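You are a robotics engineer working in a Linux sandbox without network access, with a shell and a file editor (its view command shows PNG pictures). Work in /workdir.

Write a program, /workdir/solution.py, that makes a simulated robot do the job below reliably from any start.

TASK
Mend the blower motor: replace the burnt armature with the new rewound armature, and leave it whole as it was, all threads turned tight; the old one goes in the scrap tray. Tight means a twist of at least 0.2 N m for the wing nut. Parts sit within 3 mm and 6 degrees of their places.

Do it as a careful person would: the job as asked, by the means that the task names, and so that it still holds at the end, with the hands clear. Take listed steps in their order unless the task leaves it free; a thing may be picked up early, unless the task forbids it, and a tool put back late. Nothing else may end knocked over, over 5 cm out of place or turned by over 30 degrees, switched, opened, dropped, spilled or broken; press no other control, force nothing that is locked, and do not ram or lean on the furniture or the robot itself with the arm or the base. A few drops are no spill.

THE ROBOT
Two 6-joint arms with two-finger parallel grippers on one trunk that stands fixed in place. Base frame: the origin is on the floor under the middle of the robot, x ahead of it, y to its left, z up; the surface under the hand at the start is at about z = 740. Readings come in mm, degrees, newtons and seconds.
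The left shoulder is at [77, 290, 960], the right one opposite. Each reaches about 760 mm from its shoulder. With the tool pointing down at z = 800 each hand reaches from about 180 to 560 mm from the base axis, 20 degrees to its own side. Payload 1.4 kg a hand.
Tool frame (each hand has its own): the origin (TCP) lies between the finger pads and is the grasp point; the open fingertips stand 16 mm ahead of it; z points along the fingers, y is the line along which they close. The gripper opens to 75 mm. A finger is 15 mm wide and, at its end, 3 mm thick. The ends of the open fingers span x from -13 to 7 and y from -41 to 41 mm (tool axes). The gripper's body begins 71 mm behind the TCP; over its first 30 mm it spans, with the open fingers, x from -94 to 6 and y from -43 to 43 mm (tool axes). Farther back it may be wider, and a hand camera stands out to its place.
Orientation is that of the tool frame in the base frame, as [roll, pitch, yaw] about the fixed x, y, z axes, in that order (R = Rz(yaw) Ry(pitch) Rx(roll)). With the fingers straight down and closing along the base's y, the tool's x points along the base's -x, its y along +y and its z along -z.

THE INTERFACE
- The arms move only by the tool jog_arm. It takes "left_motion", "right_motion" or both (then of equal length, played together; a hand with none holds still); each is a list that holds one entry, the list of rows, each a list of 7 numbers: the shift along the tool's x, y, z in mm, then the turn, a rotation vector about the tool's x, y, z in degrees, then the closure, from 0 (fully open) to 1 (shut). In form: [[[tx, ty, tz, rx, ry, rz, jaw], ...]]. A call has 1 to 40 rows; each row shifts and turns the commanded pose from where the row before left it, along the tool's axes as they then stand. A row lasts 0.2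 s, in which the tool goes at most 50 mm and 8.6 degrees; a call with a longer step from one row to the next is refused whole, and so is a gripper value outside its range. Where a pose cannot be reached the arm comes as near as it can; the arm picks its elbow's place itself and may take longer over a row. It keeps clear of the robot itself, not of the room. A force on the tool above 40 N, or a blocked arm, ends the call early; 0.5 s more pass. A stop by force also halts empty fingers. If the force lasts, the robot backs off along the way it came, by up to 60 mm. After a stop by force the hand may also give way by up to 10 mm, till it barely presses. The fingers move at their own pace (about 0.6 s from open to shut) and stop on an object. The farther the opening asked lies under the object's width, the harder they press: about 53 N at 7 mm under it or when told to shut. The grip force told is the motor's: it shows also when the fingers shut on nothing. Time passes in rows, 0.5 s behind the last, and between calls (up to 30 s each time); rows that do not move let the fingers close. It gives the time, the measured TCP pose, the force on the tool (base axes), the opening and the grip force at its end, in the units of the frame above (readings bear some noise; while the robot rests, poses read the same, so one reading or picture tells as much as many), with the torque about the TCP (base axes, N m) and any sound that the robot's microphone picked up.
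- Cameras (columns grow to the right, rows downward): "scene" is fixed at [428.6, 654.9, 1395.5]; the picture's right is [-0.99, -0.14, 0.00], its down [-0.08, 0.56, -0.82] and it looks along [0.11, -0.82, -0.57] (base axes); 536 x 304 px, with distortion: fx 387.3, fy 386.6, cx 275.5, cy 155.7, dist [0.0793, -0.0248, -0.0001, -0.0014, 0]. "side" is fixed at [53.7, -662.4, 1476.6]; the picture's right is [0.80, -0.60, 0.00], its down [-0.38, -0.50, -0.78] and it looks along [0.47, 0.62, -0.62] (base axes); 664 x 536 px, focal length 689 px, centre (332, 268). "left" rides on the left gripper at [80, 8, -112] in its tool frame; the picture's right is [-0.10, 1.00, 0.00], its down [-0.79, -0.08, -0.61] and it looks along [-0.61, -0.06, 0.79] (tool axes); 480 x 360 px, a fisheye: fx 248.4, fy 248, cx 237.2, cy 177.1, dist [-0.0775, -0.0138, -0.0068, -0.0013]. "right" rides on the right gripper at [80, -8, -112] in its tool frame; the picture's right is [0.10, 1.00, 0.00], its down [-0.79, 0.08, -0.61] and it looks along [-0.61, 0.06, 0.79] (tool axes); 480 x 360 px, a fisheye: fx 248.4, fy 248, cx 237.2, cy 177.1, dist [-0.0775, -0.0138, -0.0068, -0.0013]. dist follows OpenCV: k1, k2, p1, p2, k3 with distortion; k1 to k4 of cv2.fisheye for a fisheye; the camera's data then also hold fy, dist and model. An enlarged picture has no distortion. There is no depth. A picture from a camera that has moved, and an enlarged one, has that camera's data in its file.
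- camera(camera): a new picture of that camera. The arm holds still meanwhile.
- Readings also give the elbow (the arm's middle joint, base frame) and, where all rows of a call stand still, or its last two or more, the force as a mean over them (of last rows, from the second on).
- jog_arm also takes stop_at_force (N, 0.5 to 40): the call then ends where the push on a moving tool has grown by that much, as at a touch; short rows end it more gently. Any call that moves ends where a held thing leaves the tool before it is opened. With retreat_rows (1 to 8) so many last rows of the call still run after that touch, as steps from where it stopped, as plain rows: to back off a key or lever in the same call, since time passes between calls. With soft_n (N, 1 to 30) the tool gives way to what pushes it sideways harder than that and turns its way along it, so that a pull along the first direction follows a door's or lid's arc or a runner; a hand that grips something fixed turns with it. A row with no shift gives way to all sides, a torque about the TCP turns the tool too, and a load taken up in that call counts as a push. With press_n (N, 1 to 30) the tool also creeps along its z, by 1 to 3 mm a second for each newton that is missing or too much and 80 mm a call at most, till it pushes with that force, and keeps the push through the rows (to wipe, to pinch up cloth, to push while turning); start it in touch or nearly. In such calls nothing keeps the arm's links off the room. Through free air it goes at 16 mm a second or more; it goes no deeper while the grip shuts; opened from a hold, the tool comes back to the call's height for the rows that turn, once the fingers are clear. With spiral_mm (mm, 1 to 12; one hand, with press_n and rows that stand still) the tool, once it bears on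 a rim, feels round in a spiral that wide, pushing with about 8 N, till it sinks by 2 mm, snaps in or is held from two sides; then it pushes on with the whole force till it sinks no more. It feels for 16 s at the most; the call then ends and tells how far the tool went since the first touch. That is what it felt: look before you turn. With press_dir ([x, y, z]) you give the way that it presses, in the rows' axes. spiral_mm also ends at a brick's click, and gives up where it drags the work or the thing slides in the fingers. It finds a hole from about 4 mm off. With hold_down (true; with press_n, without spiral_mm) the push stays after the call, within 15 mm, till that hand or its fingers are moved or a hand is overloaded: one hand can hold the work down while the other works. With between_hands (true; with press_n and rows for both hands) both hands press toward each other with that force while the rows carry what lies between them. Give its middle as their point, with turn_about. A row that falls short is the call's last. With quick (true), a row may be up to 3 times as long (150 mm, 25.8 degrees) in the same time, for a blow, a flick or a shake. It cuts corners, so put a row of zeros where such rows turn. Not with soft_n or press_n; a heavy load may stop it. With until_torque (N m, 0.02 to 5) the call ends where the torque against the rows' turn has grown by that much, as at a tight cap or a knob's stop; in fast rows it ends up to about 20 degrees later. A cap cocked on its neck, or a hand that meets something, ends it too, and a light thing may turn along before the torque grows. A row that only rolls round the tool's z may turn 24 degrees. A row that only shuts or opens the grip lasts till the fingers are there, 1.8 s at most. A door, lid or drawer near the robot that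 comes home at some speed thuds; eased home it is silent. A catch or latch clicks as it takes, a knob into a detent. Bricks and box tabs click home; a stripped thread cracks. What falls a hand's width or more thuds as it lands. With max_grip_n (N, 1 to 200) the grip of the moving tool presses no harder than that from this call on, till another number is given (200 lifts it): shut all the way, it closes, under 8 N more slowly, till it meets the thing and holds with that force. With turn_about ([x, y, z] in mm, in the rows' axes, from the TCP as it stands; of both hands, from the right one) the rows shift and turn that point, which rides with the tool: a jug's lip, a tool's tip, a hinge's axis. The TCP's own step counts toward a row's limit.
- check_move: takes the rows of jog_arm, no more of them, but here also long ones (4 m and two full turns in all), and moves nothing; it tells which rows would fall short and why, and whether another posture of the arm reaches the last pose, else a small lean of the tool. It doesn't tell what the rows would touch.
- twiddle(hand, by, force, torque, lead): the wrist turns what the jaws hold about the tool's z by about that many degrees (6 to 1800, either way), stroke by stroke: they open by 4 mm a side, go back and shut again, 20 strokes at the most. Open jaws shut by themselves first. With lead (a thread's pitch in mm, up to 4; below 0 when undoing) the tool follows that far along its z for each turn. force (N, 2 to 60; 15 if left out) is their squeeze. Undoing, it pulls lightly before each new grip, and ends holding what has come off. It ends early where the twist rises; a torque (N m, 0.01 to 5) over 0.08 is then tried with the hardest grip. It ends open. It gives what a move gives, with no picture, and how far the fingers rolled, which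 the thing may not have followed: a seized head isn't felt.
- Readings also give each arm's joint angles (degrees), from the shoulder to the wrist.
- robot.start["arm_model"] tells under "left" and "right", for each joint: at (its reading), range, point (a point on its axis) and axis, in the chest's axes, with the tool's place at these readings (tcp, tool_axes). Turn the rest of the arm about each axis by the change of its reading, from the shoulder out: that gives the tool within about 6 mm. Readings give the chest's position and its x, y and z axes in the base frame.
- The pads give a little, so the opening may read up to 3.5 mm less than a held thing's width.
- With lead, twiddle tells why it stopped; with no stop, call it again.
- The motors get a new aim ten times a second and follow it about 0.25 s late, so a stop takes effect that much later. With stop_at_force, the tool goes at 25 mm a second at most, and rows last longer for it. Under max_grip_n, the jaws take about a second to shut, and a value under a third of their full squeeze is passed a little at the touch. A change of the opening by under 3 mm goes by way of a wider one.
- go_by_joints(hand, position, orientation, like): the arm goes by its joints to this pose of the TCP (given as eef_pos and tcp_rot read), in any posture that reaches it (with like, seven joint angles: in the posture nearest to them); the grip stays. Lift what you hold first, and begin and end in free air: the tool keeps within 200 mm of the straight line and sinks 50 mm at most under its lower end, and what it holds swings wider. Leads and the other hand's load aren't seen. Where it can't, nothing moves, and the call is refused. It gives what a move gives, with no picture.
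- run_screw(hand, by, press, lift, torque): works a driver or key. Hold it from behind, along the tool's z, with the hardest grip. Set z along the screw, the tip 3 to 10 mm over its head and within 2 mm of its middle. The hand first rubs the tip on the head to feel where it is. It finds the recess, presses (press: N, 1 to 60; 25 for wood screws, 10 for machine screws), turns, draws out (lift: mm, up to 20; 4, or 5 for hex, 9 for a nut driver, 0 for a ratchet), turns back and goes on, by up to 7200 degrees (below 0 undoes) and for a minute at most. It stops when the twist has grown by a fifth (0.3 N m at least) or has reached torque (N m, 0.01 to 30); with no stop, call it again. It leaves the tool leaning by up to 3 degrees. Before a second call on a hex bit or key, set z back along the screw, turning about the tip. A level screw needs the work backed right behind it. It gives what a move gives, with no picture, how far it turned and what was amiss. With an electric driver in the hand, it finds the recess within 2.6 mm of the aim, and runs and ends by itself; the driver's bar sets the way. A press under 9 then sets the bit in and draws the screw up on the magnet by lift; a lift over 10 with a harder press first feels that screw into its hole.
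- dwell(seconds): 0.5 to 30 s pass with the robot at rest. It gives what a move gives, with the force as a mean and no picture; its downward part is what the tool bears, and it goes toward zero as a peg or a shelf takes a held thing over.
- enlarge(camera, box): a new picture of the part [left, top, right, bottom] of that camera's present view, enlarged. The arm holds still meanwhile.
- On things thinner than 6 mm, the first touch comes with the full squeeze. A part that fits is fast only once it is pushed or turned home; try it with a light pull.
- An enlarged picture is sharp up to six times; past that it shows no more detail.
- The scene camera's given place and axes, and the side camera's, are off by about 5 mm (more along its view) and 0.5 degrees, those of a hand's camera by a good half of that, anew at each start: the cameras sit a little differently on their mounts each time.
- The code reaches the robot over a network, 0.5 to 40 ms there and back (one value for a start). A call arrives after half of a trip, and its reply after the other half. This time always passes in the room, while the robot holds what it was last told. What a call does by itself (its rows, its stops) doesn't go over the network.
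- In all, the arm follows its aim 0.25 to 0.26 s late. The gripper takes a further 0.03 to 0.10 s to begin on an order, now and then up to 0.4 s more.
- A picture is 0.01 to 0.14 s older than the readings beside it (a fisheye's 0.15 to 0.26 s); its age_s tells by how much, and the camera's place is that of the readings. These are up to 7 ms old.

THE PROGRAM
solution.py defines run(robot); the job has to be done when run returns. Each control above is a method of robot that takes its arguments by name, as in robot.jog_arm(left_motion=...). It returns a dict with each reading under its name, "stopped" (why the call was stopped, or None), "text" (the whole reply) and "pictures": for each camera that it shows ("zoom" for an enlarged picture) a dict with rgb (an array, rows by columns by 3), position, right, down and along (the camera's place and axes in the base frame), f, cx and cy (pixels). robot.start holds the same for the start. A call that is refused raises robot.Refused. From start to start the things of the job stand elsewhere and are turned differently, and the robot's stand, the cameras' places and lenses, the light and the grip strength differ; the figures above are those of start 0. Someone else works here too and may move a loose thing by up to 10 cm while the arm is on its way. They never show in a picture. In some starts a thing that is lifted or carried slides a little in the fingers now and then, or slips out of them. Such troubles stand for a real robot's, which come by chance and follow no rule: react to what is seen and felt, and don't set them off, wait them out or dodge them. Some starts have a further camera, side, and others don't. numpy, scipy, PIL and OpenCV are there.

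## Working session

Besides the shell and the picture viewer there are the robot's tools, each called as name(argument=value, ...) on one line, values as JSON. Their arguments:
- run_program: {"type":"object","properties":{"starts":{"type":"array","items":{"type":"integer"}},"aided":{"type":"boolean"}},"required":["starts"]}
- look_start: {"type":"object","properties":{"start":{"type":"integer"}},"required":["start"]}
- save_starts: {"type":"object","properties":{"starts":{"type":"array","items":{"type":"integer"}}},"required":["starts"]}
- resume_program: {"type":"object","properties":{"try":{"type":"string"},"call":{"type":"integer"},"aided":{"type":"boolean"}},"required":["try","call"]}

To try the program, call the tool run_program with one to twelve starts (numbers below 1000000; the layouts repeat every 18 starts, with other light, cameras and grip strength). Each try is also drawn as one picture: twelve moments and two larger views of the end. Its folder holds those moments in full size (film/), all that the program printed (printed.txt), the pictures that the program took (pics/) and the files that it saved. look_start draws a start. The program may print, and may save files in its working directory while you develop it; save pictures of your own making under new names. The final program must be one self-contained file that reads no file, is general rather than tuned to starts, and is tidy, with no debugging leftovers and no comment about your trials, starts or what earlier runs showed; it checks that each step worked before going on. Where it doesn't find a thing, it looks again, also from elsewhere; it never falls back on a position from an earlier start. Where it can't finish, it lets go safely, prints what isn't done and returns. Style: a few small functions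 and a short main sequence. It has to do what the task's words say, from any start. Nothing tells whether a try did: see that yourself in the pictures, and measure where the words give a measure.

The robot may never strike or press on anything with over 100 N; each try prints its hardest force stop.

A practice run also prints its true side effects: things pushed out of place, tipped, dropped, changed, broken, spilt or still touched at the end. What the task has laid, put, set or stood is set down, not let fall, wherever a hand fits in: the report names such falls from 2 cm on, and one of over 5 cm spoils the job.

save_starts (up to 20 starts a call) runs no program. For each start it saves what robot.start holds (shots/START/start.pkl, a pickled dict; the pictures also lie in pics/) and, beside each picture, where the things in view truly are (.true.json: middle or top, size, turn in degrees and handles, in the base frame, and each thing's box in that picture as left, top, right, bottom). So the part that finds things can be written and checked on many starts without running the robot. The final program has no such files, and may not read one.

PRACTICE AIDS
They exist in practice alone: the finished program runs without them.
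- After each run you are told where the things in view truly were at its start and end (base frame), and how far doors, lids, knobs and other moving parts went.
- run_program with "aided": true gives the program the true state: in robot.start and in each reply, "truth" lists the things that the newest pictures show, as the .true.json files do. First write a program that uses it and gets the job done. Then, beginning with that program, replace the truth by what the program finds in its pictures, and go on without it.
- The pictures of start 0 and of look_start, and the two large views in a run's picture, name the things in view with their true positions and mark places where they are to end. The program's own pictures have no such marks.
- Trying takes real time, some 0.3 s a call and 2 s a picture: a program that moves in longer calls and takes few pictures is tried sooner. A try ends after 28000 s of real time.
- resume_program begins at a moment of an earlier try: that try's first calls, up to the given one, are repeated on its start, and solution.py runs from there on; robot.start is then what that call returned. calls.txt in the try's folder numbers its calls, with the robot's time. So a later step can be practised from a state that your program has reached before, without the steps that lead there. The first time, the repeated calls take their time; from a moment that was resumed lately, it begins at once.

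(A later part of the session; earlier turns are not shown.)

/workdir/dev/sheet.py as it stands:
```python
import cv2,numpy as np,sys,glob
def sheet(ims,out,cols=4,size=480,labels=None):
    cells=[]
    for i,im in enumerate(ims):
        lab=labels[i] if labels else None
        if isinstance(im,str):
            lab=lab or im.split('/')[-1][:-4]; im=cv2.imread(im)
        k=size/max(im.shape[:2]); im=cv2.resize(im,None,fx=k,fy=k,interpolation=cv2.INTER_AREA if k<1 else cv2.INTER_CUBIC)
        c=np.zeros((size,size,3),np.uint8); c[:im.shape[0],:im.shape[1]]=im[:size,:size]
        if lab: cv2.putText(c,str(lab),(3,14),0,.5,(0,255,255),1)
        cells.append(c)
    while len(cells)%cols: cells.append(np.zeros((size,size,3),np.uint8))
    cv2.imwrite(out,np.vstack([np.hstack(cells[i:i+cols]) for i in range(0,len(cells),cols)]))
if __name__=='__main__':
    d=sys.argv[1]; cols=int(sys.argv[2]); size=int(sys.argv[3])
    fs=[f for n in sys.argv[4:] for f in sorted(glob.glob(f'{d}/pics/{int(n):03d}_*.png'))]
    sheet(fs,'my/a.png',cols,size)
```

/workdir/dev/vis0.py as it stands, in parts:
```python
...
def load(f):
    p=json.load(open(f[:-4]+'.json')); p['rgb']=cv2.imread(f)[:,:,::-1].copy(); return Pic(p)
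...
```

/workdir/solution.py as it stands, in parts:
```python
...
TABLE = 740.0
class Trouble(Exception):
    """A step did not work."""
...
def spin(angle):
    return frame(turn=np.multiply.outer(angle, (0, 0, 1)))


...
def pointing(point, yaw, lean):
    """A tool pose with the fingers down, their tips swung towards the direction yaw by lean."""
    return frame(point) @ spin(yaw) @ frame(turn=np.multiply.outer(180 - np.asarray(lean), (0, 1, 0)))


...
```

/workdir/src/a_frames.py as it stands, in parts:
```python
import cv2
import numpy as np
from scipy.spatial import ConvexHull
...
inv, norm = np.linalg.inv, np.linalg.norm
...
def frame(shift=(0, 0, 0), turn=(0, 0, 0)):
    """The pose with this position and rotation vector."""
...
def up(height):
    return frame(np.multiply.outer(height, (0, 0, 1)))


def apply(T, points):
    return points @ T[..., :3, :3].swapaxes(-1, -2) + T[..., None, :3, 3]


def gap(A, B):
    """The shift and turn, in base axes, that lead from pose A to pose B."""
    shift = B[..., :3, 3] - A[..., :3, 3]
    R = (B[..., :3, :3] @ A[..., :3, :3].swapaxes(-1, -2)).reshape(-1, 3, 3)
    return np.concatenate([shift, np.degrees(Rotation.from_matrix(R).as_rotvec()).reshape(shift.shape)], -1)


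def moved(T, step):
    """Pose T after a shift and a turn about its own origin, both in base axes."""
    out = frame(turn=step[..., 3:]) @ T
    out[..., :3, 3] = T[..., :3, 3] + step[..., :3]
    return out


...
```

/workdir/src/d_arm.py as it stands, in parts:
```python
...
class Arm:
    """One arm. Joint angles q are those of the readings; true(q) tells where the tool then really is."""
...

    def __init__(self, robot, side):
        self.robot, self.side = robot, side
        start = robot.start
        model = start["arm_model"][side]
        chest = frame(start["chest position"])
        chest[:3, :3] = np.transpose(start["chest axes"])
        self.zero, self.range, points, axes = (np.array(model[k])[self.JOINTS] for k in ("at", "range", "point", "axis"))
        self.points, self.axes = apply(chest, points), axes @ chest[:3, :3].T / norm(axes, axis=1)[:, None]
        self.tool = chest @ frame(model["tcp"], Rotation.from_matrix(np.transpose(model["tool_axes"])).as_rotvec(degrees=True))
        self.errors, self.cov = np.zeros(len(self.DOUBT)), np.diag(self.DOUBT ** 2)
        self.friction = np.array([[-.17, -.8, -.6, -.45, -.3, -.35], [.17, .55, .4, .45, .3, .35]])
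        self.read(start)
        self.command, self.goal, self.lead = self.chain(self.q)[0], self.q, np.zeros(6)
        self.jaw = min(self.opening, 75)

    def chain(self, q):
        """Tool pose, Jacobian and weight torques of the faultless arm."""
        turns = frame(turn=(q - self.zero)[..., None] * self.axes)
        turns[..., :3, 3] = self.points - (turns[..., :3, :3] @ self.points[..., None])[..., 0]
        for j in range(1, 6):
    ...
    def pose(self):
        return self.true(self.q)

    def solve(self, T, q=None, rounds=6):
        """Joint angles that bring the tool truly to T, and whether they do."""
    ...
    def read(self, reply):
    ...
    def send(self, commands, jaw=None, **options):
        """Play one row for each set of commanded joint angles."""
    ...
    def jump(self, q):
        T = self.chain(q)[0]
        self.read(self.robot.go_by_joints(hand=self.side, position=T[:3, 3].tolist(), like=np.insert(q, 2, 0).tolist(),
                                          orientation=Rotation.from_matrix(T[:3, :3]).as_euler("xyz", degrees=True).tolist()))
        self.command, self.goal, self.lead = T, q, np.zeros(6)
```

```bash
cd /workdir; cat > src/b_shapes.py <<'EOF'


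# ---------------------------------------------------------------- solids

def rod(radius, low, high, x=0, y=0, top=None, sides=32):
    angle = (np.arange(sides) + .5) * 2 * np.pi / sides
    return np.vstack([np.c_[x + r * np.cos(angle), y + r * np.sin(angle), np.full(sides, z)]
                      for r, z in ((radius, low), (top or radius, high))])


def block(xs, ys, zs):
    return np.array([(x, y, z) for x in xs for y in ys for z in zs], float)


class Shape:
    """A solid of convex pieces, each given as (stuff, corners). Stuff "vague" hides things but shows no edges."""

    def __init__(self, *pieces):
        self.stuff = np.array([stuff for stuff, _ in pieces])
        self.corners = np.vstack([corners for _, corners in pieces])
        self.middle = (self.corners.min(0) + self.corners.max(0)) / 2
        self.planes, self.bounds, edges = [], [], []
        for i, (stuff, corners) in enumerate(pieces):
            hull = ConvexHull(corners)
            self.planes.append(np.unique(hull.equations.round(5), axis=0))
            self.bounds.append((corners.min(0), corners.max(0)))
            normals = hull.equations[:, :3]
            for (face, j), other in np.ndenumerate(hull.neighbors):
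                if other > face and normals[face] @ normals[other] < .9999:
                    edges.append([*corners[np.delete(hull.simplices[face], j)], normals[face], normals[other], [i] * 3])
        self.starts, self.ends, self.left, self.right, piece = np.array(edges).swapaxes(0, 1)
        self.piece = piece[:, 0].astype(int)

    def hides(self, eye, points, swell=None):
        """Which points lie behind this solid, seen from eye."""
        hidden = np.zeros(len(points), bool)
        for i, planes in enumerate(self.planes):
            rate = (points - eye) @ planes[:, :3].T
            meet = ((-.15 if swell is None else swell[:, i, None]) - planes @ np.r_[eye, 1]) / (rate + 1e-12)
            hidden |= np.where(rate < 0, meet, 0).max(1) < np.minimum(np.where(rate > 0, meet, 1).min(1), 1)
        return hidden

    def outline(self, eye, spacing):
        """Points along the edges that eye sees, and the edges' directions there."""
        left, right = (((eye - self.starts) * n).sum(1) > 0 for n in (self.left, self.right))
        sharp = (self.left * self.right).sum(1) < .8
        edge = np.flatnonzero(((left != right) | left & sharp) & (self.stuff[self.piece] != "vague"))
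        lengths = np.cumsum(norm(self.ends[edge] - self.starts[edge], axis=1))
        along = np.arange(spacing / 2, lengths[-1], spacing)
        k = np.searchsorted(lengths, along)
        ways = self.ends[edge[k]] - self.starts[edge[k]]
        ways /= norm(ways, axis=1)[:, None]
        points, own = self.ends[edge[k]] - (lengths[k] - along)[:, None] * ways, self.piece[edge[k], None]
        seamless = (own != np.arange(len(self.stuff))) & (self.stuff[own] == self.stuff)
        seen = ~self.hides(eye, points, np.where(seamless, .1, -.15))
        return points[seen], ways[seen]

    def distance(self, points):
        """How far the points lie outside (at most 20 mm is told)."""
        out = np.full(points.shape[:-1], 20.0)
        for planes, (low, high) in zip(self.planes, self.bounds):
            near = ((points > low - 20) & (points < high + 20)).all(-1)
            out[near] = np.minimum(out[near], (points[near] @ planes[:, :3].T + planes[:, 3]).max(1))
        return out


SIDES = (-1, 1)
STUD_Y, BRIDGE_Z, NUT_Z, STUD_TOP, BEARING_Z = 46, 91, 99, 107.5, 10
STATOR = Shape(
    ("blue", block((-49.5, 49.5), (-74.5, 74.5), (0, 7))), ("label", block((-47.9, -34), (-35, 35), (6, 7.3))),
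    ("olive", rod(30.7, 7, 56.5, sides=48)), ("dark", rod(28.4, 55, 56.8, sides=48)),
    *[("steel", rod(6.5, 7, BRIDGE_Z, y=STUD_Y * s)) for s in SIDES],
    *[("steel", rod(3, BRIDGE_Z, STUD_TOP, y=STUD_Y * s)) for s in SIDES],
    *[("olive", block((-9, 9), (27 * s, 54 * s), (51.7, 56.2))) for s in SIDES],
    *[("steel", rod(4.45, 7, 9.7, 38.3 * s, 63 * t, sides=6)) for s in SIDES for t in SIDES])
BRIDGE = Shape(
    ("grey", block((-10.6, 10.6), (-46, 46), (0, 8))), ("grey", rod(15.1, 0, 8)), ("brass", rod(10.9, 8, 15.5)),
    *[("grey", rod(11.4, 0, 8, y=STUD_Y * s)) for s in SIDES],
    *[("dark", block((-6.6, 6.6), (17 * s, 34 * s), (-16, 0))) for s in SIDES])
WING = [(3.2, 1), (11.7, 5.1), (15.6, 10.5), (15.6, 16.7), (11, 17.5), (3.2, 4.2)]
NUT = Shape(("brass", rod(7.1, 0, 8.5)),
            *[("brass", np.array([(r * s, y, z) for r, z in WING for y in (-1.64, 1.64)])) for s in SIDES])
ARMATURE = Shape(
    ("steel", rod(4, 0, 111.3)), ("core", rod(22.3, 18, 49.3, sides=48)), ("copper", rod(13.6, 55, 75.8)),
    ("white", rod(7.2, 75.8, 79.4)), ("vague", rod(21.5, 49.3, 61, top=17)), ("vague", rod(14, 10, 18, top=20)))
REST = Shape(("wood", block((-30, 30), (-75, 75), (0, 8))),
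             *[("disc", rod(24.5, 8, 18, y=45 * s, sides=48)) for s in SIDES],
             *[("hole", rod(6, 17, 18.2, y=45 * s)) for s in SIDES])
HAND_BODY = Shape(("vague", block((-94, 8), (-60, 60), (-120, -52))))


def fingers(opening):
    levels = [(16, -.3, 2.75), (-9.4, .67, 7.34), (-60, 4.1, 28.7)]
    return Shape(*[("rubber", np.array([
        (x, s * (opening / 2 + y), z) for z, inner, outer in pair
        for x, y in ((6.5, inner), (6.5, outer), (.9 * z - 20.2, inner), (.9 * z - 20.2, inner + 2))]))
        for s in SIDES for pair in (levels[:2], levels[1:])])


class Thing:
    """A solid and where it is believed to be."""

    def __init__(self, name, shape, pose=None):
        self.name, self.shape, self.pose = name, shape, pose

    @property
    def middle(self):
        return apply(self.pose, self.shape.middle[None])[0]

    @property
    def corners(self):
        return apply(self.pose, self.shape.corners)
EOF
cat > src/c_vision.py <<'EOF'


# ---------------------------------------------------------------- fitting solids to the edges in a picture

class Picture:
    """An enlarged (so undistorted) picture, taken from the camera pose eye."""

    def __init__(self, data, eye):
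        self.rgb, self.eye = np.asarray(data["rgb"]), eye
        self.focal, self.centre = data["f"], np.array([data["cx"], data["cy"]]) - .5
        self.size = np.array(self.rgb.shape[1::-1])
        self.smooth = cv2.GaussianBlur(np.sqrt(self.rgb.astype(np.float32) + 8), (0, 0), .8)

    def project(self, points):
        p = (points - self.eye[:3, 3]) @ self.eye[:3, :3]
        return p[..., :2] / np.maximum(p[..., 2:], 1e-3) * self.focal + self.centre

    def shows(self, points, others):
        pixels = self.project(points)
        seen = ((pixels > 3) & (pixels < self.size - 4)).all(1)
        for other in others:
            back = inv(other.pose)
            seen[seen] = ~other.shape.hides((back @ self.eye)[:3, 3], apply(back, points[seen]))
        return seen

    def outline(self, shape, pose, others, spacing=4):
        """Edge points of a solid that should show, their pixels and the edges' normals there."""
        eye = (inv(pose) @ self.eye)[:3, 3]
        points, ways = shape.outline(eye, spacing * norm(eye - shape.middle) / self.focal)
        points, ways = apply(pose, points), ways @ pose[:3, :3].T
        seen = self.shows(points, others)
        pixels = self.project(points[seen])
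        normals = (self.project(points[seen] + .1 * ways[seen]) - pixels) @ [[0, 1], [-1, 0]]
        return points[seen], pixels, normals / (norm(normals, axis=1)[:, None] + 1e-12)

    def edge_near(self, pixels, normals, reach):
        """How far along each normal the likeliest edge lies, and how clear it is (0 to 1)."""
        steps = np.arange(-reach - 2, reach + 3)
        line = pixels[:, None] + steps[:, None] * normals[:, None]
        beside = (normals @ [[0, 1], [-1, 0]])[:, None]
        colour = sum(cv2.remap(self.smooth, (line + k * beside).astype(np.float32), None, cv2.INTER_LINEAR,
                               borderMode=cv2.BORDER_REPLICATE) for k in (-1.5, 0, 1.5)) / 3
        slope = norm(colour[:, 2:] - colour[:, :-2], axis=2)
        peak = (slope[:, 1:-1] >= slope[:, 2:]) & (slope[:, 1:-1] > slope[:, :-2])
        best = (np.sqrt(slope[:, 1:-1]) * np.exp(-(steps[2:-2] / reach) ** 2) * peak).argmax(1)
        a, b, c = (slope[np.arange(len(best)), best + k] for k in range(3))
        offset = best - reach + np.clip(.5 * (a - c) / (a - 2 * b + c - 1e-9), -1, 1)
        return offset, np.clip((b - .25) / .6, 0, 1) * peak.any(1)

    @cached_property
    def edge_distances(self):
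        """For each of twelve directions, the distance of every pixel to an edge that runs so."""
        gx, gy = cv2.Sobel(self.smooth, -1, 1, 0), cv2.Sobel(self.smooth, -1, 0, 1)
        xx, xy, yy = (gx * gx).sum(2), (gx * gy).sum(2), (gy * gy).sum(2)
        angle, strength = np.arctan2(2 * xy, xx - yy) / 2, 125 * np.sqrt(xx + yy)
        edges = cv2.Canny(*((strength * f(angle)).astype(np.int16) for f in (np.cos, np.sin)), 200, 400, L2gradient=True)
        return np.array([cv2.distanceTransform(np.uint8((edges == 0) | (np.cos(2 * angle - k * np.pi / 6) < .86)),
                                               cv2.DIST_L2, 3) for k in range(12)])


def spread(*sigmas, axes=np.eye(4)):
    """The covariance of a shift and a turn with these spreads along the axes of a pose."""
    R = np.kron(np.eye(2), axes[:3, :3])
    return R @ np.diag(np.square(sigmas)) @ R.T


def about(pivot, step):
    """The motion that turns about the point pivot, then shifts."""
    return frame(pivot + step[..., :3], step[..., 3:]) @ frame(-pivot)


def search(picture, shape, pose, others, cov, pivot):
    """The step, drawn from cov, that lays the outline best on the picture's edges."""
    rng = np.random.default_rng(0)
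    points, _, normals = (a[::1 + len(a) // 200] for a in picture.outline(shape, pose, others, 5))
    way = np.round(np.arctan2(normals[:, 1], normals[:, 0]) * 12 / np.pi).astype(int) % 12
    root = np.linalg.cholesky(cov).T
    draws = rng.normal(size=(2400, 6))
    for level, blur in enumerate((12, 9, 6, 4, 3, 2.5, 2)):
        pixels = np.clip(picture.project(apply(about(pivot, draws @ root), points)).round(), 0, picture.size - 1).astype(int)
        near = 1 / (1 + (picture.edge_distances[way, pixels[..., 1], pixels[..., 0]] / blur) ** 2)
        best = draws[np.argsort(.001 * (draws ** 2).sum(1) * len(points) - near.sum(1))[:30]]
        draws = np.vstack([best, np.repeat(best, 30, 0) + rng.normal(size=(900, 6)) * .35 * .7 ** level])
    return best[0] @ root


def fit(picture, shape, pose, others, cov, pivot):
    """The step about pivot that brings a solid onto its edges; the share of edges met; the step's information."""
    step = search(picture, shape, pose, others, cov, pivot)
    for reach in (8, 6, 4, 3, 3):
        points, pixels, normals = picture.outline(shape, about(pivot, step) @ pose, others)
        if len(points) < 30:
            return step, 0, None
        offset, clear = picture.edge_near(pixels, normals, reach)
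        nudged = picture.project(apply(about(pivot + step[:3], np.eye(6) * .01), points))
        J = ((nudged - pixels) * normals).sum(2).T / .01
        change = np.zeros(6)
        for _ in range(6):
            weighed = J.T * clear / (1 + ((offset - J @ change) * 5 / reach) ** 2) / 3
            change = np.linalg.solve(weighed @ J + inv(cov), weighed @ offset - inv(cov) @ step)
        step = gap(np.eye(4), moved(frame(step[:3], step[3:]), change))
    return step, np.mean(clear * (abs(offset - J @ change) < 1.5)), weighed @ J
EOF
python3 - <<'EOF'
import re
p='/workdir/src/a_frames.py'; s=open(p).read()
s=s.replace("import cv2\n","from functools import cached_property\n\nimport cv2\n",1); open(p,'w').write(s)
EOF
cat > dev/dbg.py <<'EOF'


import pickle, time, os
np.set_printoptions(precision=2, suppress=True, linewidth=170)
def draw(picture, things, scale=1.5, hide=()):
    im=cv2.resize(np.ascontiguousarray(picture.rgb[:,:,::-1]),None,fx=scale,fy=scale,interpolation=cv2.INTER_CUBIC)
    for k,t in enumerate(things):
        if (t.shape.stuff=="vague").all(): continue
        uv=(picture.outline(t.shape,t.pose,[o for o in list(things)+list(hide) if o is not t],3)[1]+.5)*scale-.5
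        for p in uv: cv2.circle(im,(int(p[0]*8),int(p[1]*8)),5,[(0,255,0),(255,0,255),(255,255,0),(0,0,255),(0,255,255)][k%5],-1,cv2.LINE_AA,3)
    return im
EOF
cat > dev/t1.py <<'EOF'
import glob,json
for f in sorted(glob.glob('src/[a-d]_*.py'))+['dev/dbg.py']: exec(open(f).read())
from sheet import sheet
def loadpic(f,eye=None):
    d=json.load(open(f[:-4]+'.json')); d['rgb']=cv2.imread(f)[:,:,::-1].copy()
    E=frame(d['position']); E[:3,:3]=Rotation.from_matrix(np.array([d['right'],d['down'],d['along']]).T).as_matrix()
    return Picture(d,E)
if __name__=='__main__':
    ims=[]
    for f in sorted(glob.glob('runs/008_start2/pics/*_zoom.png'))[6:12]:
        p=loadpic(f); M=frame((497,70,740)); tool=p.eye@inv(frame((80,8,-112),(-28.42,-31.36,91.78)))
        hand=[Thing('f',fingers(75),tool),Thing('b',HAND_BODY,tool)]
        def parts(M): return [Thing('b',BRIDGE,M@up(91)),Thing('a',ARMATURE,M@up(10))]+[Thing('n',NUT,M@frame((0,46*s,99),(0,0,90))) for s in SIDES]
        t=time.time(); piv=tool[:3,3]
        step,q,info=fit(p,STATOR,M,hand+parts(M),spread(8,8,8,2,2,2),piv); M1=about(piv,step)@M
        step2,q2,info=fit(p,STATOR,M1,hand+parts(M1),spread(1,1,1,.3,.3,.3),piv); M2=about(piv,step2)@M1
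        print(step,q,step2,q2,np.sqrt(np.diag(inv(info))),time.time()-t)
        ims.append(draw(p,[Thing('m',STATOR,M2)]+parts(M2),hide=hand))
    sheet(ims,'my/a.png',3,660)
EOF
PYTHONPATH=$PYTHONPATH:dev python3 dev/t1.py
```

```text
[-0.31 -4.63  1.31  0.97 -2.37 -0.34] 0.9250935 [-0.08 -0.   -0.03  0.01 -0.03 -0.  ] 0.90215176 [0.5  0.38 0.3  0.13 0.17 0.1 ] 0.4079551696777344
[-0.67 -4.24 -0.3   1.39 -2.14 -0.78] 0.86983055 [-0.06  0.03  0.01 -0.01 -0.03  0.01] 0.8679564 [0.42 0.35 0.36 0.15 0.16 0.1 ] 0.43712902069091797
[-1.14 -3.76 -0.4   1.12 -2.09 -1.74] 0.9012998 [ 0.01 -0.01 -0.01  0.01 -0.   -0.01] 0.9000235 [0.36 0.39 0.36 0.16 0.14 0.09] 0.3795948028564453
[-0.99 -4.15  0.39  1.26 -2.36 -1.11] 0.9290782 [-0.04 -0.01  0.02  0.01 -0.02  0.01] 0.92737406 [0.28 0.35 0.33 0.16 0.13 0.1 ] 0.4293215274810791
[-1.83 -5.15 -0.7   1.67 -2.02 -1.51] 0.808079 [ 0.2   0.02 -0.36  0.02  0.07 -0.01] 0.8652551 [0.33 0.38 0.35 0.16 0.13 0.1 ] 0.4556283950805664
[-1.81 -5.28  0.23  1.49 -2.17 -1.11] 0.8986399 [-0.03  0.    0.01  0.   -0.01 -0.01] 0.91071755 [0.37 0.28 0.32 0.13 0.15 0.09] 0.45883965492248535
```

View /workdir/my/a.png

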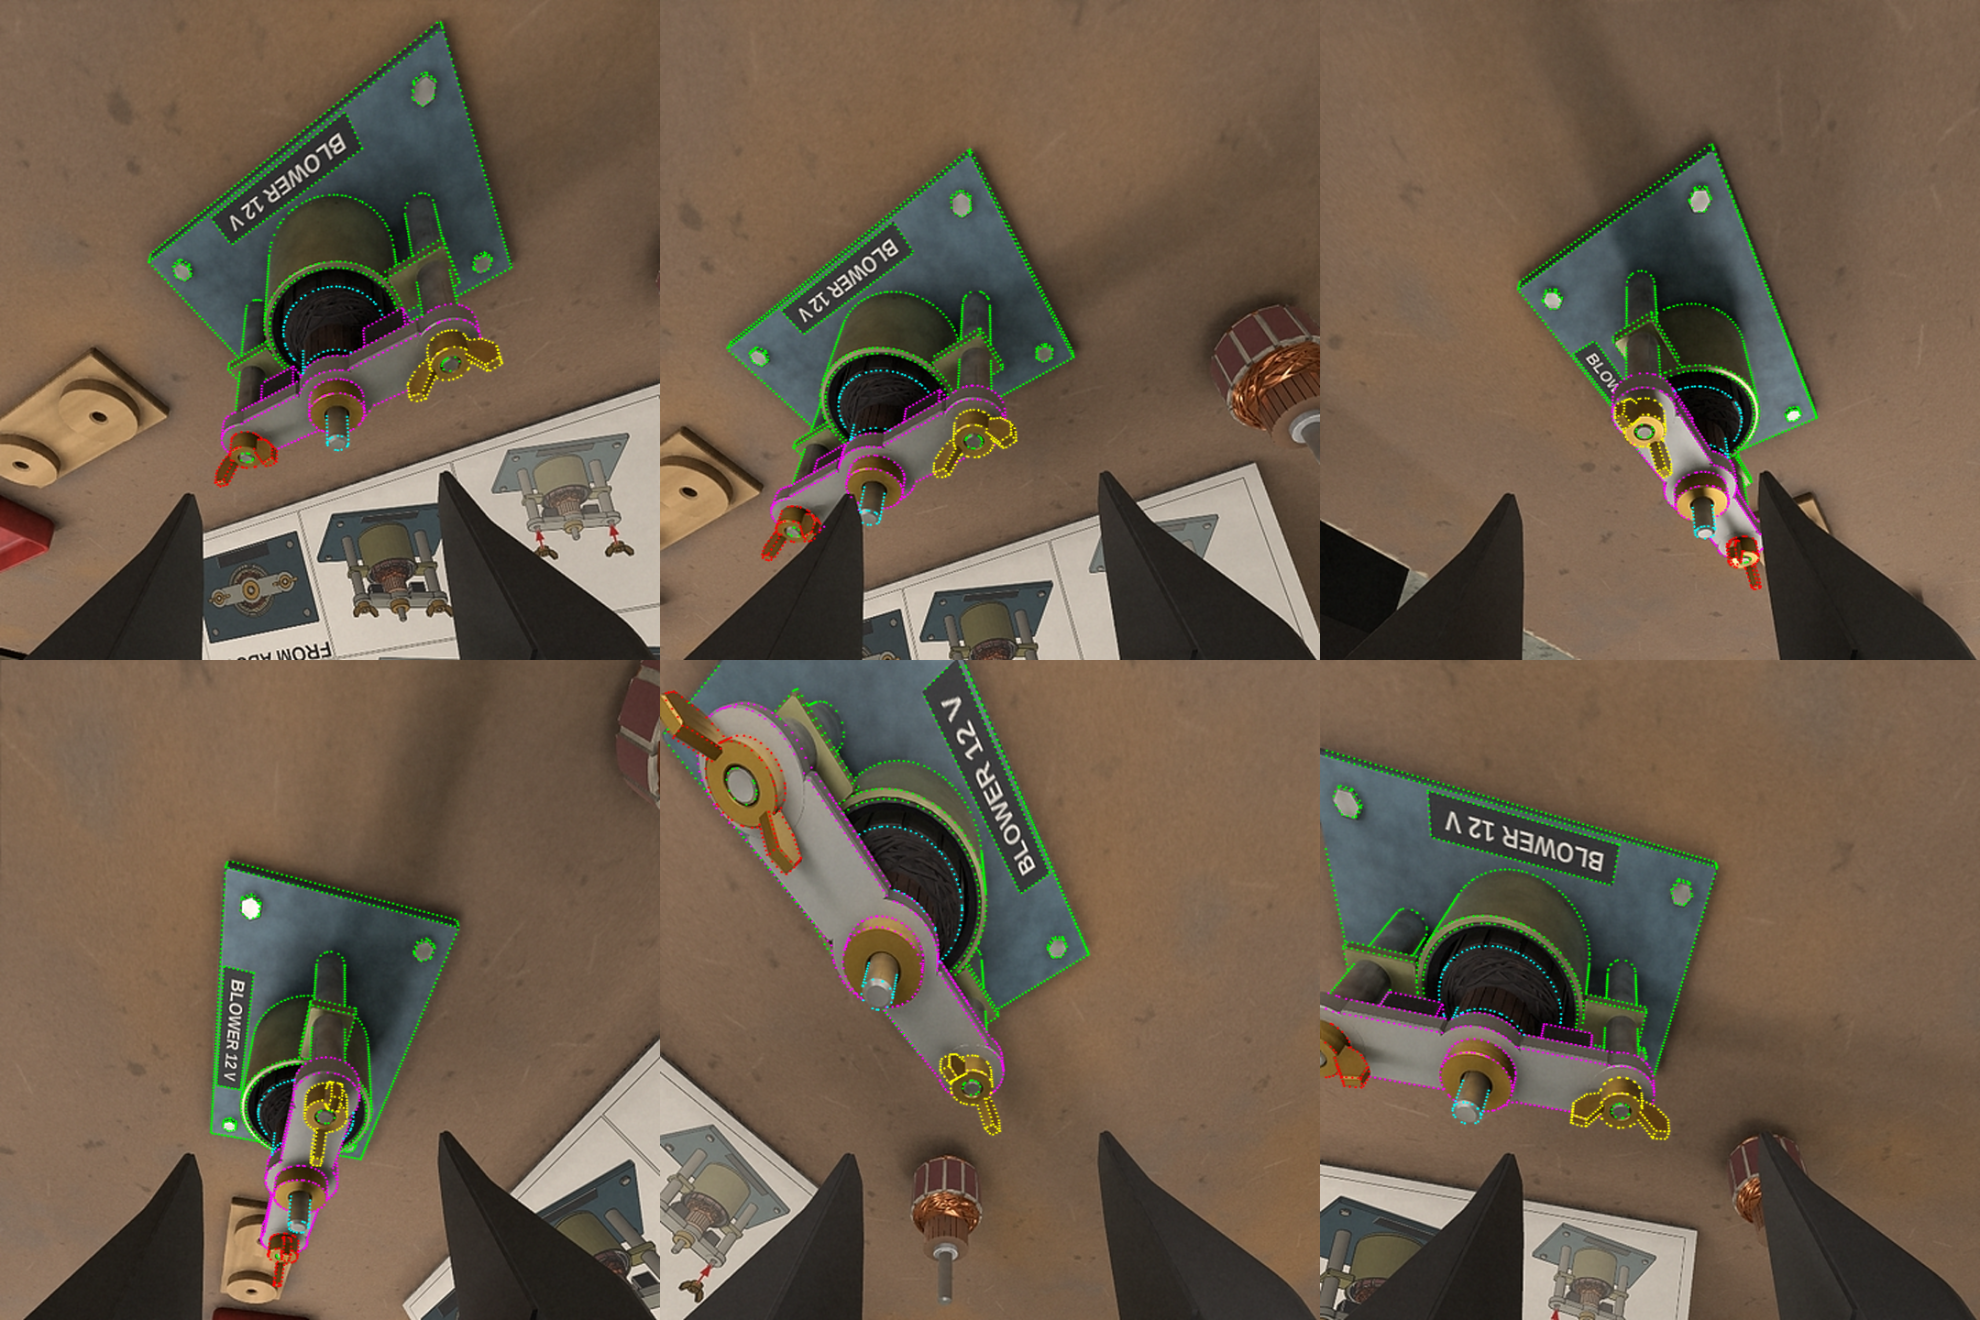

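```bash
cd /workdir; python3 - <<'EOF'
p='src/c_vision.py'; s=open(p).read()
s=s.replace("for reach in (8, 6, 4, 3, 3):","for reach in (8, 8, 6, 4, 4, 3, 3):"); open(p,'w').write(s)
p='src/d_arm.py'; s=open(p).read()
s=s.replace('''        self.friction = np.array([[-.17, -.8, -.6, -.45, -.3, -.35], [.17, .55, .4, .45, .3, .35]])
        self.read(start)
        self.command, self.goal, self.lead = self.chain(self.q)[0], self.q, np.zeros(6)
        self.jaw = min(self.opening, 75)
''','''        self.read(start)
        self.command, self.bias, self.jaw = self.chain(self.q)[0], np.zeros(6), min(self.opening, 75)
        self.lens = start["pictures"][side]
        mirror = 1 if side == "left" else -1
        self.mount = frame((80, 8 * mirror, -112), (-28.42, -31.36, 91.78))
        if side == "right":
            self.mount = np.diag([1, -1, 1, 1]) @ frame((80, 8, -112), (-28.42, -31.36, 91.78)) @ np.diag([-1, 1, 1, 1])
''')
s=s.replace('''    DOUBT =''','''    # How far a command has to lead each joint before friction lets it move.
    STICK = np.array([.15, .65, .45, .4, .27, .33])
    DOUBT =''')
s=s.replace("self.command, self.goal, self.lead = T, q, np.zeros(6)","self.command, self.bias = T, np.zeros(6)")
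s+='''
    def follow(self, path, jaw=None, free=True, relax=True):
        """Lead the joints along a path; in free air, learn from where they stop."""
        steps = np.diff(np.vstack([self.q, path]), axis=0)
        ways = np.zeros_like(steps)
        for i, step in enumerate(steps):
            ways[i] = np.where(abs(step) > .02, np.sign(step), ways[i - 1] * (i > 0))
        commands = path + self.bias + ways * self.STICK
        self.send([*commands, commands[-1]] + [path[-1] + self.bias] * relax, jaw)
        if free:
            self.bias += np.clip(path[-1] - self.q, -.5, .5) * .5 * abs(ways[-1])

    def line(self, T, mm=20, degrees=6):
        """Joint angles along the straight line to T, a row apart."""
        start = self.pose
        step = gap(start, T)
        rows = int(max(norm(step[:3]) / mm, norm(step[3:]) / degrees)) + 1
        return self.trace(moved(start, np.outer(np.arange(1, rows + 1) / rows, step)))

    def trace(self, poses):
        path, reached = self.solve(poses, rounds=14)
        if not reached.all():
            raise Trouble(f"the {self.side} arm cannot follow a path")
        return path

    def settle(self, T, within=1.0, tries=6):
        """Bring the tool to T through free air."""
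        q = self.trace(T[None])[0]
        lever = norm(self.chain(q)[1][:3], axis=0) + 1
        for _ in range(tries):
            miss = gap(self.pose, T)
            if norm(miss * [1, 1, .6, .7, .7, .7]) < within:
                break
            self.follow(np.where(abs(q - self.q) * lever > .3 * within, q, self.q)[None])

    def grip(self, opening, force=200):
        self.send([self.q + self.bias] * 2, opening, max_grip_n=force)

    @property
    def sensitivity(self):
        T, J, torque = self.chain(self.q)
        return np.hstack([np.eye(6), np.kron(np.eye(2), T[:3, :3]), J, J * torque])

    @property
    def doubt(self):
        """The covariance of the tool's true pose."""
        return self.sensitivity @ self.cov @ self.sensitivity.T + self.WANDER

    def learn(self, step, cov):
        """Take in that the tool was seen this far from where it was thought to be."""
        self.cov[:6, :6] += self.WANDER
        H = self.sensitivity
        gain = self.cov @ H.T @ inv(H @ self.cov @ H.T + cov)
        self.errors += gain @ step
        self.cov -= gain @ H @ self.cov

    @property
    def hand(self):
        return [Thing("fingers", fingers(self.opening), self.pose), Thing("hand", HAND_BODY, self.pose)]

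    def look(self, points, margin=10):
        """An enlarged picture of the points from the hand's camera."""
        eye = self.pose @ self.mount
        seen = apply(inv(eye), points)
        radius = norm(seen[:, :2], axis=1)[:, None] + 1e-9
        angle = np.minimum(np.arctan2(radius, seen[:, 2:]), 1.1)
        pixels = seen[:, :2] / radius * angle * (1 + self.lens["dist"][0] * angle ** 2) * self.lens["f"]
        return Picture(enlarge(self.robot, self.side, self.lens, pixels, margin), eye)
'''
s=s.replace('''    def __init__(self, robot, side):''','''    WANDER = spread(.5, .5, .5, .12, .12, .12)

    def __init__(self, robot, side):''').replace("]\n\n    WANDER","]\n    WANDER")
open(p,'w').write(s)
p='src/c_vision.py'; s=open(p).read()
s+='''

def enlarge(robot, camera, lens, pixels, margin):
    """An enlarged picture of the square round these pixels (counted from the lens's centre)."""
    size = np.array(np.shape(lens["rgb"])[1::-1])
    pixels = np.clip(pixels + [lens["cx"], lens["cy"]], 0, size)
    half = np.clip(np.ptp(pixels, axis=0).max() / 2 + margin, 35, 160)
    middle = np.clip((pixels.min(0) + pixels.max(0)) / 2, half, size - half)
    box = np.clip(np.r_[middle - half, middle + half].round(), 0, np.r_[size, size])
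    return robot.enlarge(camera=camera, box=box.astype(int).tolist())["pictures"]["zoom"]
'''
open(p,'w').write(s)
EOF
cat >> dev/dbg.py <<'EOF'
LOG=open("log.txt","w") if os.path.exists("solution.py") and not os.path.exists("src") else None
def say(*a):
    print(*a,file=LOG,flush=True)
COUNT=[0]
def snap(tag,picture,things,hide=()):
    COUNT[0]+=1; cv2.imwrite(f"v{COUNT[0]:03d}_{tag}.jpg",draw(picture,things,1.25,hide))
def state(A,tag="",T=None):
    r=A.reply; h=A.side
    say(f"{r['t']:.0f}s",tag,"at",A.pose[:3,3],"" if T is None else gap(T,A.pose),"F",r[h+"_force"],"M",r[h+"_ft_torque"],"o",A.opening,r[h+"_grasp_force"],"bias",A.bias,r["stopped"] or "",r.get("sound") or r.get("sounds") or "")
def truth(robot):
    t=robot.start["truth"]; t=t["things"] if isinstance(t,dict) else t
    return {x["name"]:x for x in t}
EOF
cat > dev/x5.py <<'EOF'

def run(robot):
    A=Arm(robot,"left"); R=Arm(robot,"right")
    M=frame((*truth(robot)["brush bridge"]["centre"][:2],TABLE))
    motor=Thing("motor",STATOR,M); bridge=Thing("bridge",BRIDGE,M@up(91)); old=Thing("old",ARMATURE,M@up(10))
    nuts=[Thing("nut",NUT,M@frame((0,46*s,99),(0,0,90))) for s in SIDES]; things=[motor,bridge,old]+nuts
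    R.jump(R.solve(pointing((250,-350,1000),0,10),rounds=20)[0])
    az=np.degrees(np.arctan2(M[1,3]-300,M[0,3]-60))
    A.jump(A.solve(pointing(M[:3,3]+(-70,0,240),az,30),rounds=20)[0]); A.follow(A.line(pointing(M[:3,3]+(-30,0,190),az,25)),75)
    tips=apply(A.pose,block((-25,7),(-48,48),(-25,16)))
    pic=A.look(tips); f,b=A.hand
    step,q,_=fit(pic,f.shape,f.pose,[b],spread(3,3,3,.3,.3,.3),f.pose[:3,3]); F=about(f.pose[:3,3],step)@f.pose
    A.mount=inv(F)@pic.eye; say("mount",step,q,A.mount[:3,3]); f.pose=F; snap("fing",pic,[f],[b])
    def bearings(tag):
        pic=A.look(np.vstack([motor.corners,bridge.corners])); piv=A.pose[:3,3]
        step,q,info=fit(pic,STATOR,M,things[1:]+A.hand,4*A.doubt,piv)
        say("   look",tag,step,round(q,2))
        if q>.55: A.learn(-step,inv(info+np.eye(6)*1e-3)*.3)
        pic.eye=A.pose@A.mount
        return pic
    def seenut(n,tag,pic):
        best=max((fit(pic,NUT,n.pose@spin(a),[t for t in things if t is not n]+A.hand,spread(.5,.5,1.5,1,1,12),n.pose[:3,3])+(a,) for a in (0,)),key=lambda r:r[1])
        n.pose=about(n.pose[:3,3],best[0])@n.pose@spin(best[3]); g=gap(np.eye(4),inv(M)@n.pose); say("   nut",tag,g,round(best[1],2)); snap(tag,pic,things,A.hand)
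    bearings("first")
    n=nuts[0]; stud=M@frame((0,-46,0))
    def grasp(yaw,z,lean): return stud@pointing(np.multiply.outer(z,(0,0,1)),yaw,lean)@up(-16)
    yaws=np.arange(-180,181,5.)
    for lean in (5,10,15,20,25,30):
        ok=A.solve(grasp(yaws,104,lean),rounds=25)[1]; say(lean,yaws[ok][[0,-1]] if ok.any() else None)
    lean=20; ok=A.solve(grasp(yaws,106,lean),rounds=25)[1]; lo,hi=yaws[ok][[0,-1]]+[3,-3]
    A.follow(A.line(grasp(az,135,lean)),40); bearings("over")
    yaw=-90 if lo<-90 else lo
    A.follow(A.line(grasp(yaw,125,lean))); pic=bearings("turned"); seenut(n,"start",pic)
    z=102.; 
    for k in range(8):
        A.follow(A.line(grasp(yaw,z+2,lean),5)); state(A,"down",grasp(yaw,z+2,lean))
        A.settle(grasp(yaw,z,lean),1.2); state(A,"settled",grasp(yaw,z,lean))
        if k<2: seenut(n,"open%d"%k,bearings("open"))
        A.grip(0); state(A,"shut",grasp(yaw,z,lean))
        ys=np.linspace(yaw,hi,int((hi-yaw)/7.3)+2)[1:]
        if k==0:
            for y in (2,4,6,9,12): A.follow(A.trace(grasp(yaw+y,z,lean)[None]),free=False); state(A,"loosen",grasp(yaw+y,z,lean))
            ys=ys[2:]
        A.follow(A.trace(grasp(ys,z+np.linspace(0,.5,len(ys)),lean)),free=False); state(A,"turned",grasp(hi,z,lean))
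        n.pose=n.pose@spin(hi-yaw)
        before=A.pose
        A.follow(A.line(up(5)@A.pose),free=False,relax=False); state(A,"pull",before)
        if (A.pose-before)[2,3]>3.5:
            say("free?"); A.follow(A.line(up(10)@A.pose)); state(A,"lift",before); seenut(n,"lifted",bearings("lifted")); break
        A.follow(A.line(before),free=False); A.grip(40); state(A,"open",before)
        seenut(n,"turn%d"%k,bearings("turn"))
        yaw=max(lo,hi-180); z=(inv(M)@n.pose)[2,3]+3
        ys=np.linspace(hi,yaw,int((hi-yaw)/7.3)+2)[1:]
        A.follow(A.trace(grasp(ys,z+3,lean)))
EOF
cat > build.sh <<'EOF'
#!/bin/sh
cat src/[a-d]_*.py dev/dbg.py "$@" > solution.py && python3 -m py_compile solution.py
EOF
chmod +x build.sh; ./build.sh dev/x5.py
```

```text
(no output)
```

run_program(starts=[0,3], aided=true)

```text
start 0: the program crashed; ended at 25 s after 22 calls; force stops 0; side effects: bl nut2 is still touched; picture: runs/014_start0/film.png
truly, at the start (base frame, mm): rewound armature middle [634.0, 115.0, 796.0], turned 174.0 degrees; brush bridge middle [497.0, 70.0, 831.0], turned -90.0 degrees; wing nut middle [497.0, 116.0, 848.0], turned -90.0 degrees; wing nut middle [497.0, 24.0, 848.0], turned -90.0 degrees; burnt armature middle [497.0, 70.0, 806.0], turned -90.0 degrees; scrap top [515.0, -350.0, 744.0], turned -90.0 degrees
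truly, at the end (base frame, mm): rewound armature middle [634.0, 115.0, 796.0], turned 174.0 degrees; brush bridge middle [497.0, 70.0, 831.0], turned -90.0 degrees; wing nut middle [497.0, 116.0, 848.0], turned -90.0 degrees; wing nut middle [497.0, 24.0, 848.0], turned -79.0 degrees; burnt armature middle [497.0, 70.0, 806.0], turned -90.0 degrees; scrap top [515.0, -350.0, 744.0], turned -90.0 degrees; leaflet middle [850.0, 54.0, 873.0], turned -95.0 degrees; scrap tray middle [515.0, -350.0, 755.0], turned -90.0 degrees
Traceback (most recent call last):
  File "solution.py", line 508, in run
    A.follow(A.trace(grasp(ys,z+np.linspace(0,.5,len(ys)),lean)),free=False); state(A,"turned",grasp(hi,z,lean))
    ~~~~~~~~^^^^^^^^^^^^^^^^^^^^^^^^^^^^^^^^^^^^^^^^^^^^^^^^^^^^^^^^^^^^^^^^
  File "solution.py", line 382, in follow
    self.send([*commands, commands[-1]] + [path[-1] + self.bias] * relax, jaw)
    ~~~~~~~~~^^^^^^^^^^^^^^^^^^^^^^^^^^^^^^^^^^^^^^^^^^^^^^^^^^^^^^^^^^^^^^^^^
  File "solution.py", line 366, in send
    self.read(self.robot.jog_arm(**{self.side + "_motion": [rows[i:i + 40].tolist()]}, **options))
              ~~~~~~~~~~~~~~~~~~^^^^^^^^^^^^^^^^^^^^^^^^^^^^^^^^^^^^^^^^^^^^^^^^^^^^^^^^^^^^^^^^^
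Refused: row 1 steps farther than a row can; nothing moved

start 3: the program crashed; ended at 21 s after 19 calls; force stops 1, the hardest at 40 N; side effects: bl nut2 is still touched; picture: runs/014_start3/film.png
truly, at the start (base frame, mm): rewound armature middle [549.0, 120.0, 796.0], turned 142.0 degrees; brush bridge middle [447.0, 170.0, 831.0], turned -90.0 degrees; wing nut middle [447.0, 216.0, 848.0], turned -90.0 degrees; wing nut middle [447.0, 124.0, 848.0], turned -90.0 degrees; burnt armature middle [447.0, 170.0, 806.0], turned -90.0 degrees; scrap top [465.0, -250.0, 744.0], turned -90.0 degrees; scrap tray middle [465.0, -250.0, 755.0], turned -90.0 degrees
truly, at the end (base frame, mm): rewound armature middle [549.0, 120.0, 796.0], turned 142.0 degrees; brush bridge middle [447.0, 170.0, 831.0], turned -90.0 degrees; wing nut middle [447.0, 216.0, 848.0], turned -90.0 degrees; wing nut middle [447.0, 124.0, 848.0], turned -78.0 degrees; burnt armature middle [447.0, 170.0, 806.0], turned -90.0 degrees; scrap top [465.0, -250.0, 744.0], turned -90.0 degrees; leaflet middle [769.0, 48.0, 873.0], turned -85.0 degrees; scrap tray middle [465.0, -250.0, 755.0], turned -90.0 degrees
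Traceback (most recent call last):
  File "solution.py", line 508, in run
    A.follow(A.trace(grasp(ys,z+np.linspace(0,.5,len(ys)),lean)),free=False); state(A,"turned",grasp(hi,z,lean))
    ~~~~~~~~^^^^^^^^^^^^^^^^^^^^^^^^^^^^^^^^^^^^^^^^^^^^^^^^^^^^^^^^^^^^^^^^
  File "solution.py", line 382, in follow
    self.send([*commands, commands[-1]] + [path[-1] + self.bias] * relax, jaw)
    ~~~~~~~~~^^^^^^^^^^^^^^^^^^^^^^^^^^^^^^^^^^^^^^^^^^^^^^^^^^^^^^^^^^^^^^^^^
  File "solution.py", line 366, in send
    self.read(self.robot.jog_arm(**{self.side + "_motion": [rows[i:i + 40].tolist()]}, **options))
              ~~~~~~~~~~~~~~~~~~^^^^^^^^^^^^^^^^^^^^^^^^^^^^^^^^^^^^^^^^^^^^^^^^^^^^^^^^^^^^^^^^^
Refused: row 1 steps farther than a row can; nothing moved
```

```bash
cd /workdir; ls runs/014_start0 | tr '\n' ' '; cat runs/014_start0/log.txt | cut -c1-220
```

```text
calls.txt film film.png log.txt pics printed.txt solution.py v001_fing.jpg v002_start.jpg v003_open0.jpg mount [ 2.68 -0.53 -1.39  0.22  0.03  0.05] 0.93485755 [  82.04    7.54 -114.16]
   look first [ 3.25  5.62 -5.08  1.14  2.52  0.97] 0.82
5 None
10 None
15 [-85.  20.]
20 [-100.   40.]
25 [-105.   45.]
30 [-110.   45.]
   look over [-1.15 -2.19  3.43 -0.01 -0.16 -0.3 ] 0.9
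   look turned [-0.13  0.74  1.25  0.28  0.71  0.32] 0.86
   nut start [  0.18 -45.96  98.97   0.28   0.07  89.04] 0.94
13s down at [494.84  29.53 853.35] [-2.16  0.06 -5.69  0.32  0.73  0.04] F [4.5, -2.1, 0.7] M [0.06, 0.0, 0.04] o 40.0 0.1 bias [-0.01  0.27 -0.57  0.23 -0.03 -0.08]  
17s settled at [496.83  29.47 856.12] [-0.17 -0.01 -0.92  0.06 -0.03 -0.1 ] F [1.8, -0.4, -0.2] M [0.0, 0.0, -0.01] o 40.0 0.0 bias [-0.02  0.01 -0.84  0.43 -0.03 -0.08]  
   look open [-1.71 -0.05 -1.6  -0.16  0.22 -0.14] 0.84
   nut open0 [ -0.01 -46.02  99.29   0.22   0.08  89.37] 0.94
19s shut at [497.7   29.96 858.01] [ 0.7   0.49  0.98  0.06 -0.04  0.15] F [1.7, 0.5, 3.0] M [-0.08, -0.04, -0.03] o 20.9 52.6 bias [-0.02  0.01 -0.84  0.43 -0.03 -0.08]  
20s loosen at [496.94  29.07 861.64] [ 0.13 -0.4   4.6   0.09 -0.02 -0.46] F [6.7, -3.0, 2.5] M [0.01, 0.19, -0.1] o 12.3 53.3 bias [-0.02  0.01 -0.84  0.43 -0.03 -0.08]  
21s loosen at [496.6   29.38 860.96] [-0.02 -0.08  3.93 -0.12 -0.16 -0.42] F [-2.9, 2.6, -2.5] M [-0.04, -0.04, -0.04] o 12.3 52.8 bias [-0.02  0.01 -0.84  0.43 -0.03 -0.08]  
22s loosen at [496.35  29.84 861.13] [-0.08  0.39  4.09 -0.11 -0.2  -0.44] F [2.8, -0.8, 0.6] M [-0.02, 0.06, -0.06] o 12.3 53.2 bias [-0.02  0.01 -0.84  0.43 -0.03 -0.08]  
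24s loosen at [496.12  29.5  861.08] [-0.02  0.1   4.05 -0.08 -0.1  -0.27] F [4.8, -1.9, 1.5] M [0.0, -0.03, -0.07] o 12.3 52.6 bias [-0.02  0.01 -0.84  0.43 -0.03 -0.08]  
25s loosen at [496.19  29.48 860.74] [ 0.33  0.12  3.71 -0.13 -0.08 -0.27] F [-6.2, 4.7, -2.0] M [-0.07, 0.04, -0.03] o 12.3 53.2 bias [-0.02  0.01 -0.84  0.43 -0.03 -0.08]  
```

```bash
cd /workdir; cat runs/014_start3/log.txt | cut -c1-260; python3 -c "
import sys; sys.path.insert(0,'dev')
from sheet import sheet; import glob
sheet(sorted(glob.glob('runs/014_start[03]/v*.jpg')),'my/a.png',3,600)"
```

```text
mount [ 0.64 -0.98  2.68 -0.17  0.22 -0.04] 0.9697959 [  82.24    8.37 -109.77]
   look first [ 0.17  0.98 -3.73 -2.    1.61  3.08] 0.85
5 [-145.   90.]
10 [-140.   90.]
15 [-140.   85.]
20 [-135.   85.]
25 [-135.   80.]
30 [-130.   75.]
   look over [-0.65 -1.34  1.39  0.14 -0.07 -0.08] 0.9
   look turned [-2.59  0.73 -0.36  0.53  0.74  0.16] 0.81
   nut start [  0.01 -45.97  99.07  -0.25  -0.17  90.6 ] 0.94
13s down at [447.43 129.14 859.7 ] [ 0.43 -0.33  0.66 -0.12 -0.25 -0.06] F [0.2, 0.1, -0.3] M [0.01, -0.01, 0.01] o 40.0 0.1 bias [-0.08  0.    0.02 -0.1   0.01  0.08]  
14s settled at [446.74 129.43 856.99] [-0.26 -0.04 -0.05 -0.04 -0.05  0.01] F [2.3, -0.2, 0.1] M [-0.01, 0.04, -0.01] o 40.0 0.1 bias [-0.08  0.05 -0.07 -0.02  0.01  0.08]  
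   look open [ 0.99 -0.5   0.42 -0.21 -0.07  0.01] 0.87
   nut open0 [ -0.17 -46.01  99.35  -0.12  -0.35  89.57] 0.93
15s shut at [445.95 130.35 860.49] [-1.05  0.88  3.46  0.21 -0.19  0.05] F [-0.9, 1.8, 0.8] M [-0.02, -0.09, 0.01] o 12.2 53.9 bias [-0.08  0.05 -0.07 -0.02  0.01  0.08] stopped in row 2 (left hand): the force on the tool passed its limit at 40 N (the readings
16s loosen at [445.73 129.93 860.4 ] [-1.08  0.46  3.36  0.21 -0.02 -0.5 ] F [-2.5, 1.0, -0.4] M [0.01, -0.14, -0.07] o 12.2 54.2 bias [-0.08  0.05 -0.07 -0.02  0.01  0.08]  
18s loosen at [445.41 129.81 860.4 ] [-1.21  0.35  3.36  0.27  0.16 -0.6 ] F [2.0, -0.1, 2.2] M [0.01, 0.05, -0.08] o 12.2 54.1 bias [-0.08  0.05 -0.07 -0.02  0.01  0.08]  
19s loosen at [445.26 130.22 860.22] [-1.17  0.78  3.18  0.1   0.01 -0.21] F [-1.3, 1.0, 0.1] M [0.01, -0.03, 0.01] o 12.2 53.8 bias [-0.08  0.05 -0.07 -0.02  0.01  0.08]  
20s loosen at [444.9  129.54 860.41] [-1.25  0.13  3.37  0.19  0.23 -0.48] F [1.5, -0.1, 1.3] M [0.02, 0.05, -0.11] o 12.2 54.1 bias [-0.08  0.05 -0.07 -0.02  0.01  0.08]  
21s loosen at [444.81 130.19 860.23] [-1.05  0.84  3.19 -0.11 -0.   -0.22] F [-2.6, 2.4, 0.2] M [0.0, -0.07, -0.07] o 12.2 53.9 bias [-0.08  0.05 -0.07 -0.02  0.01  0.08]  
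```

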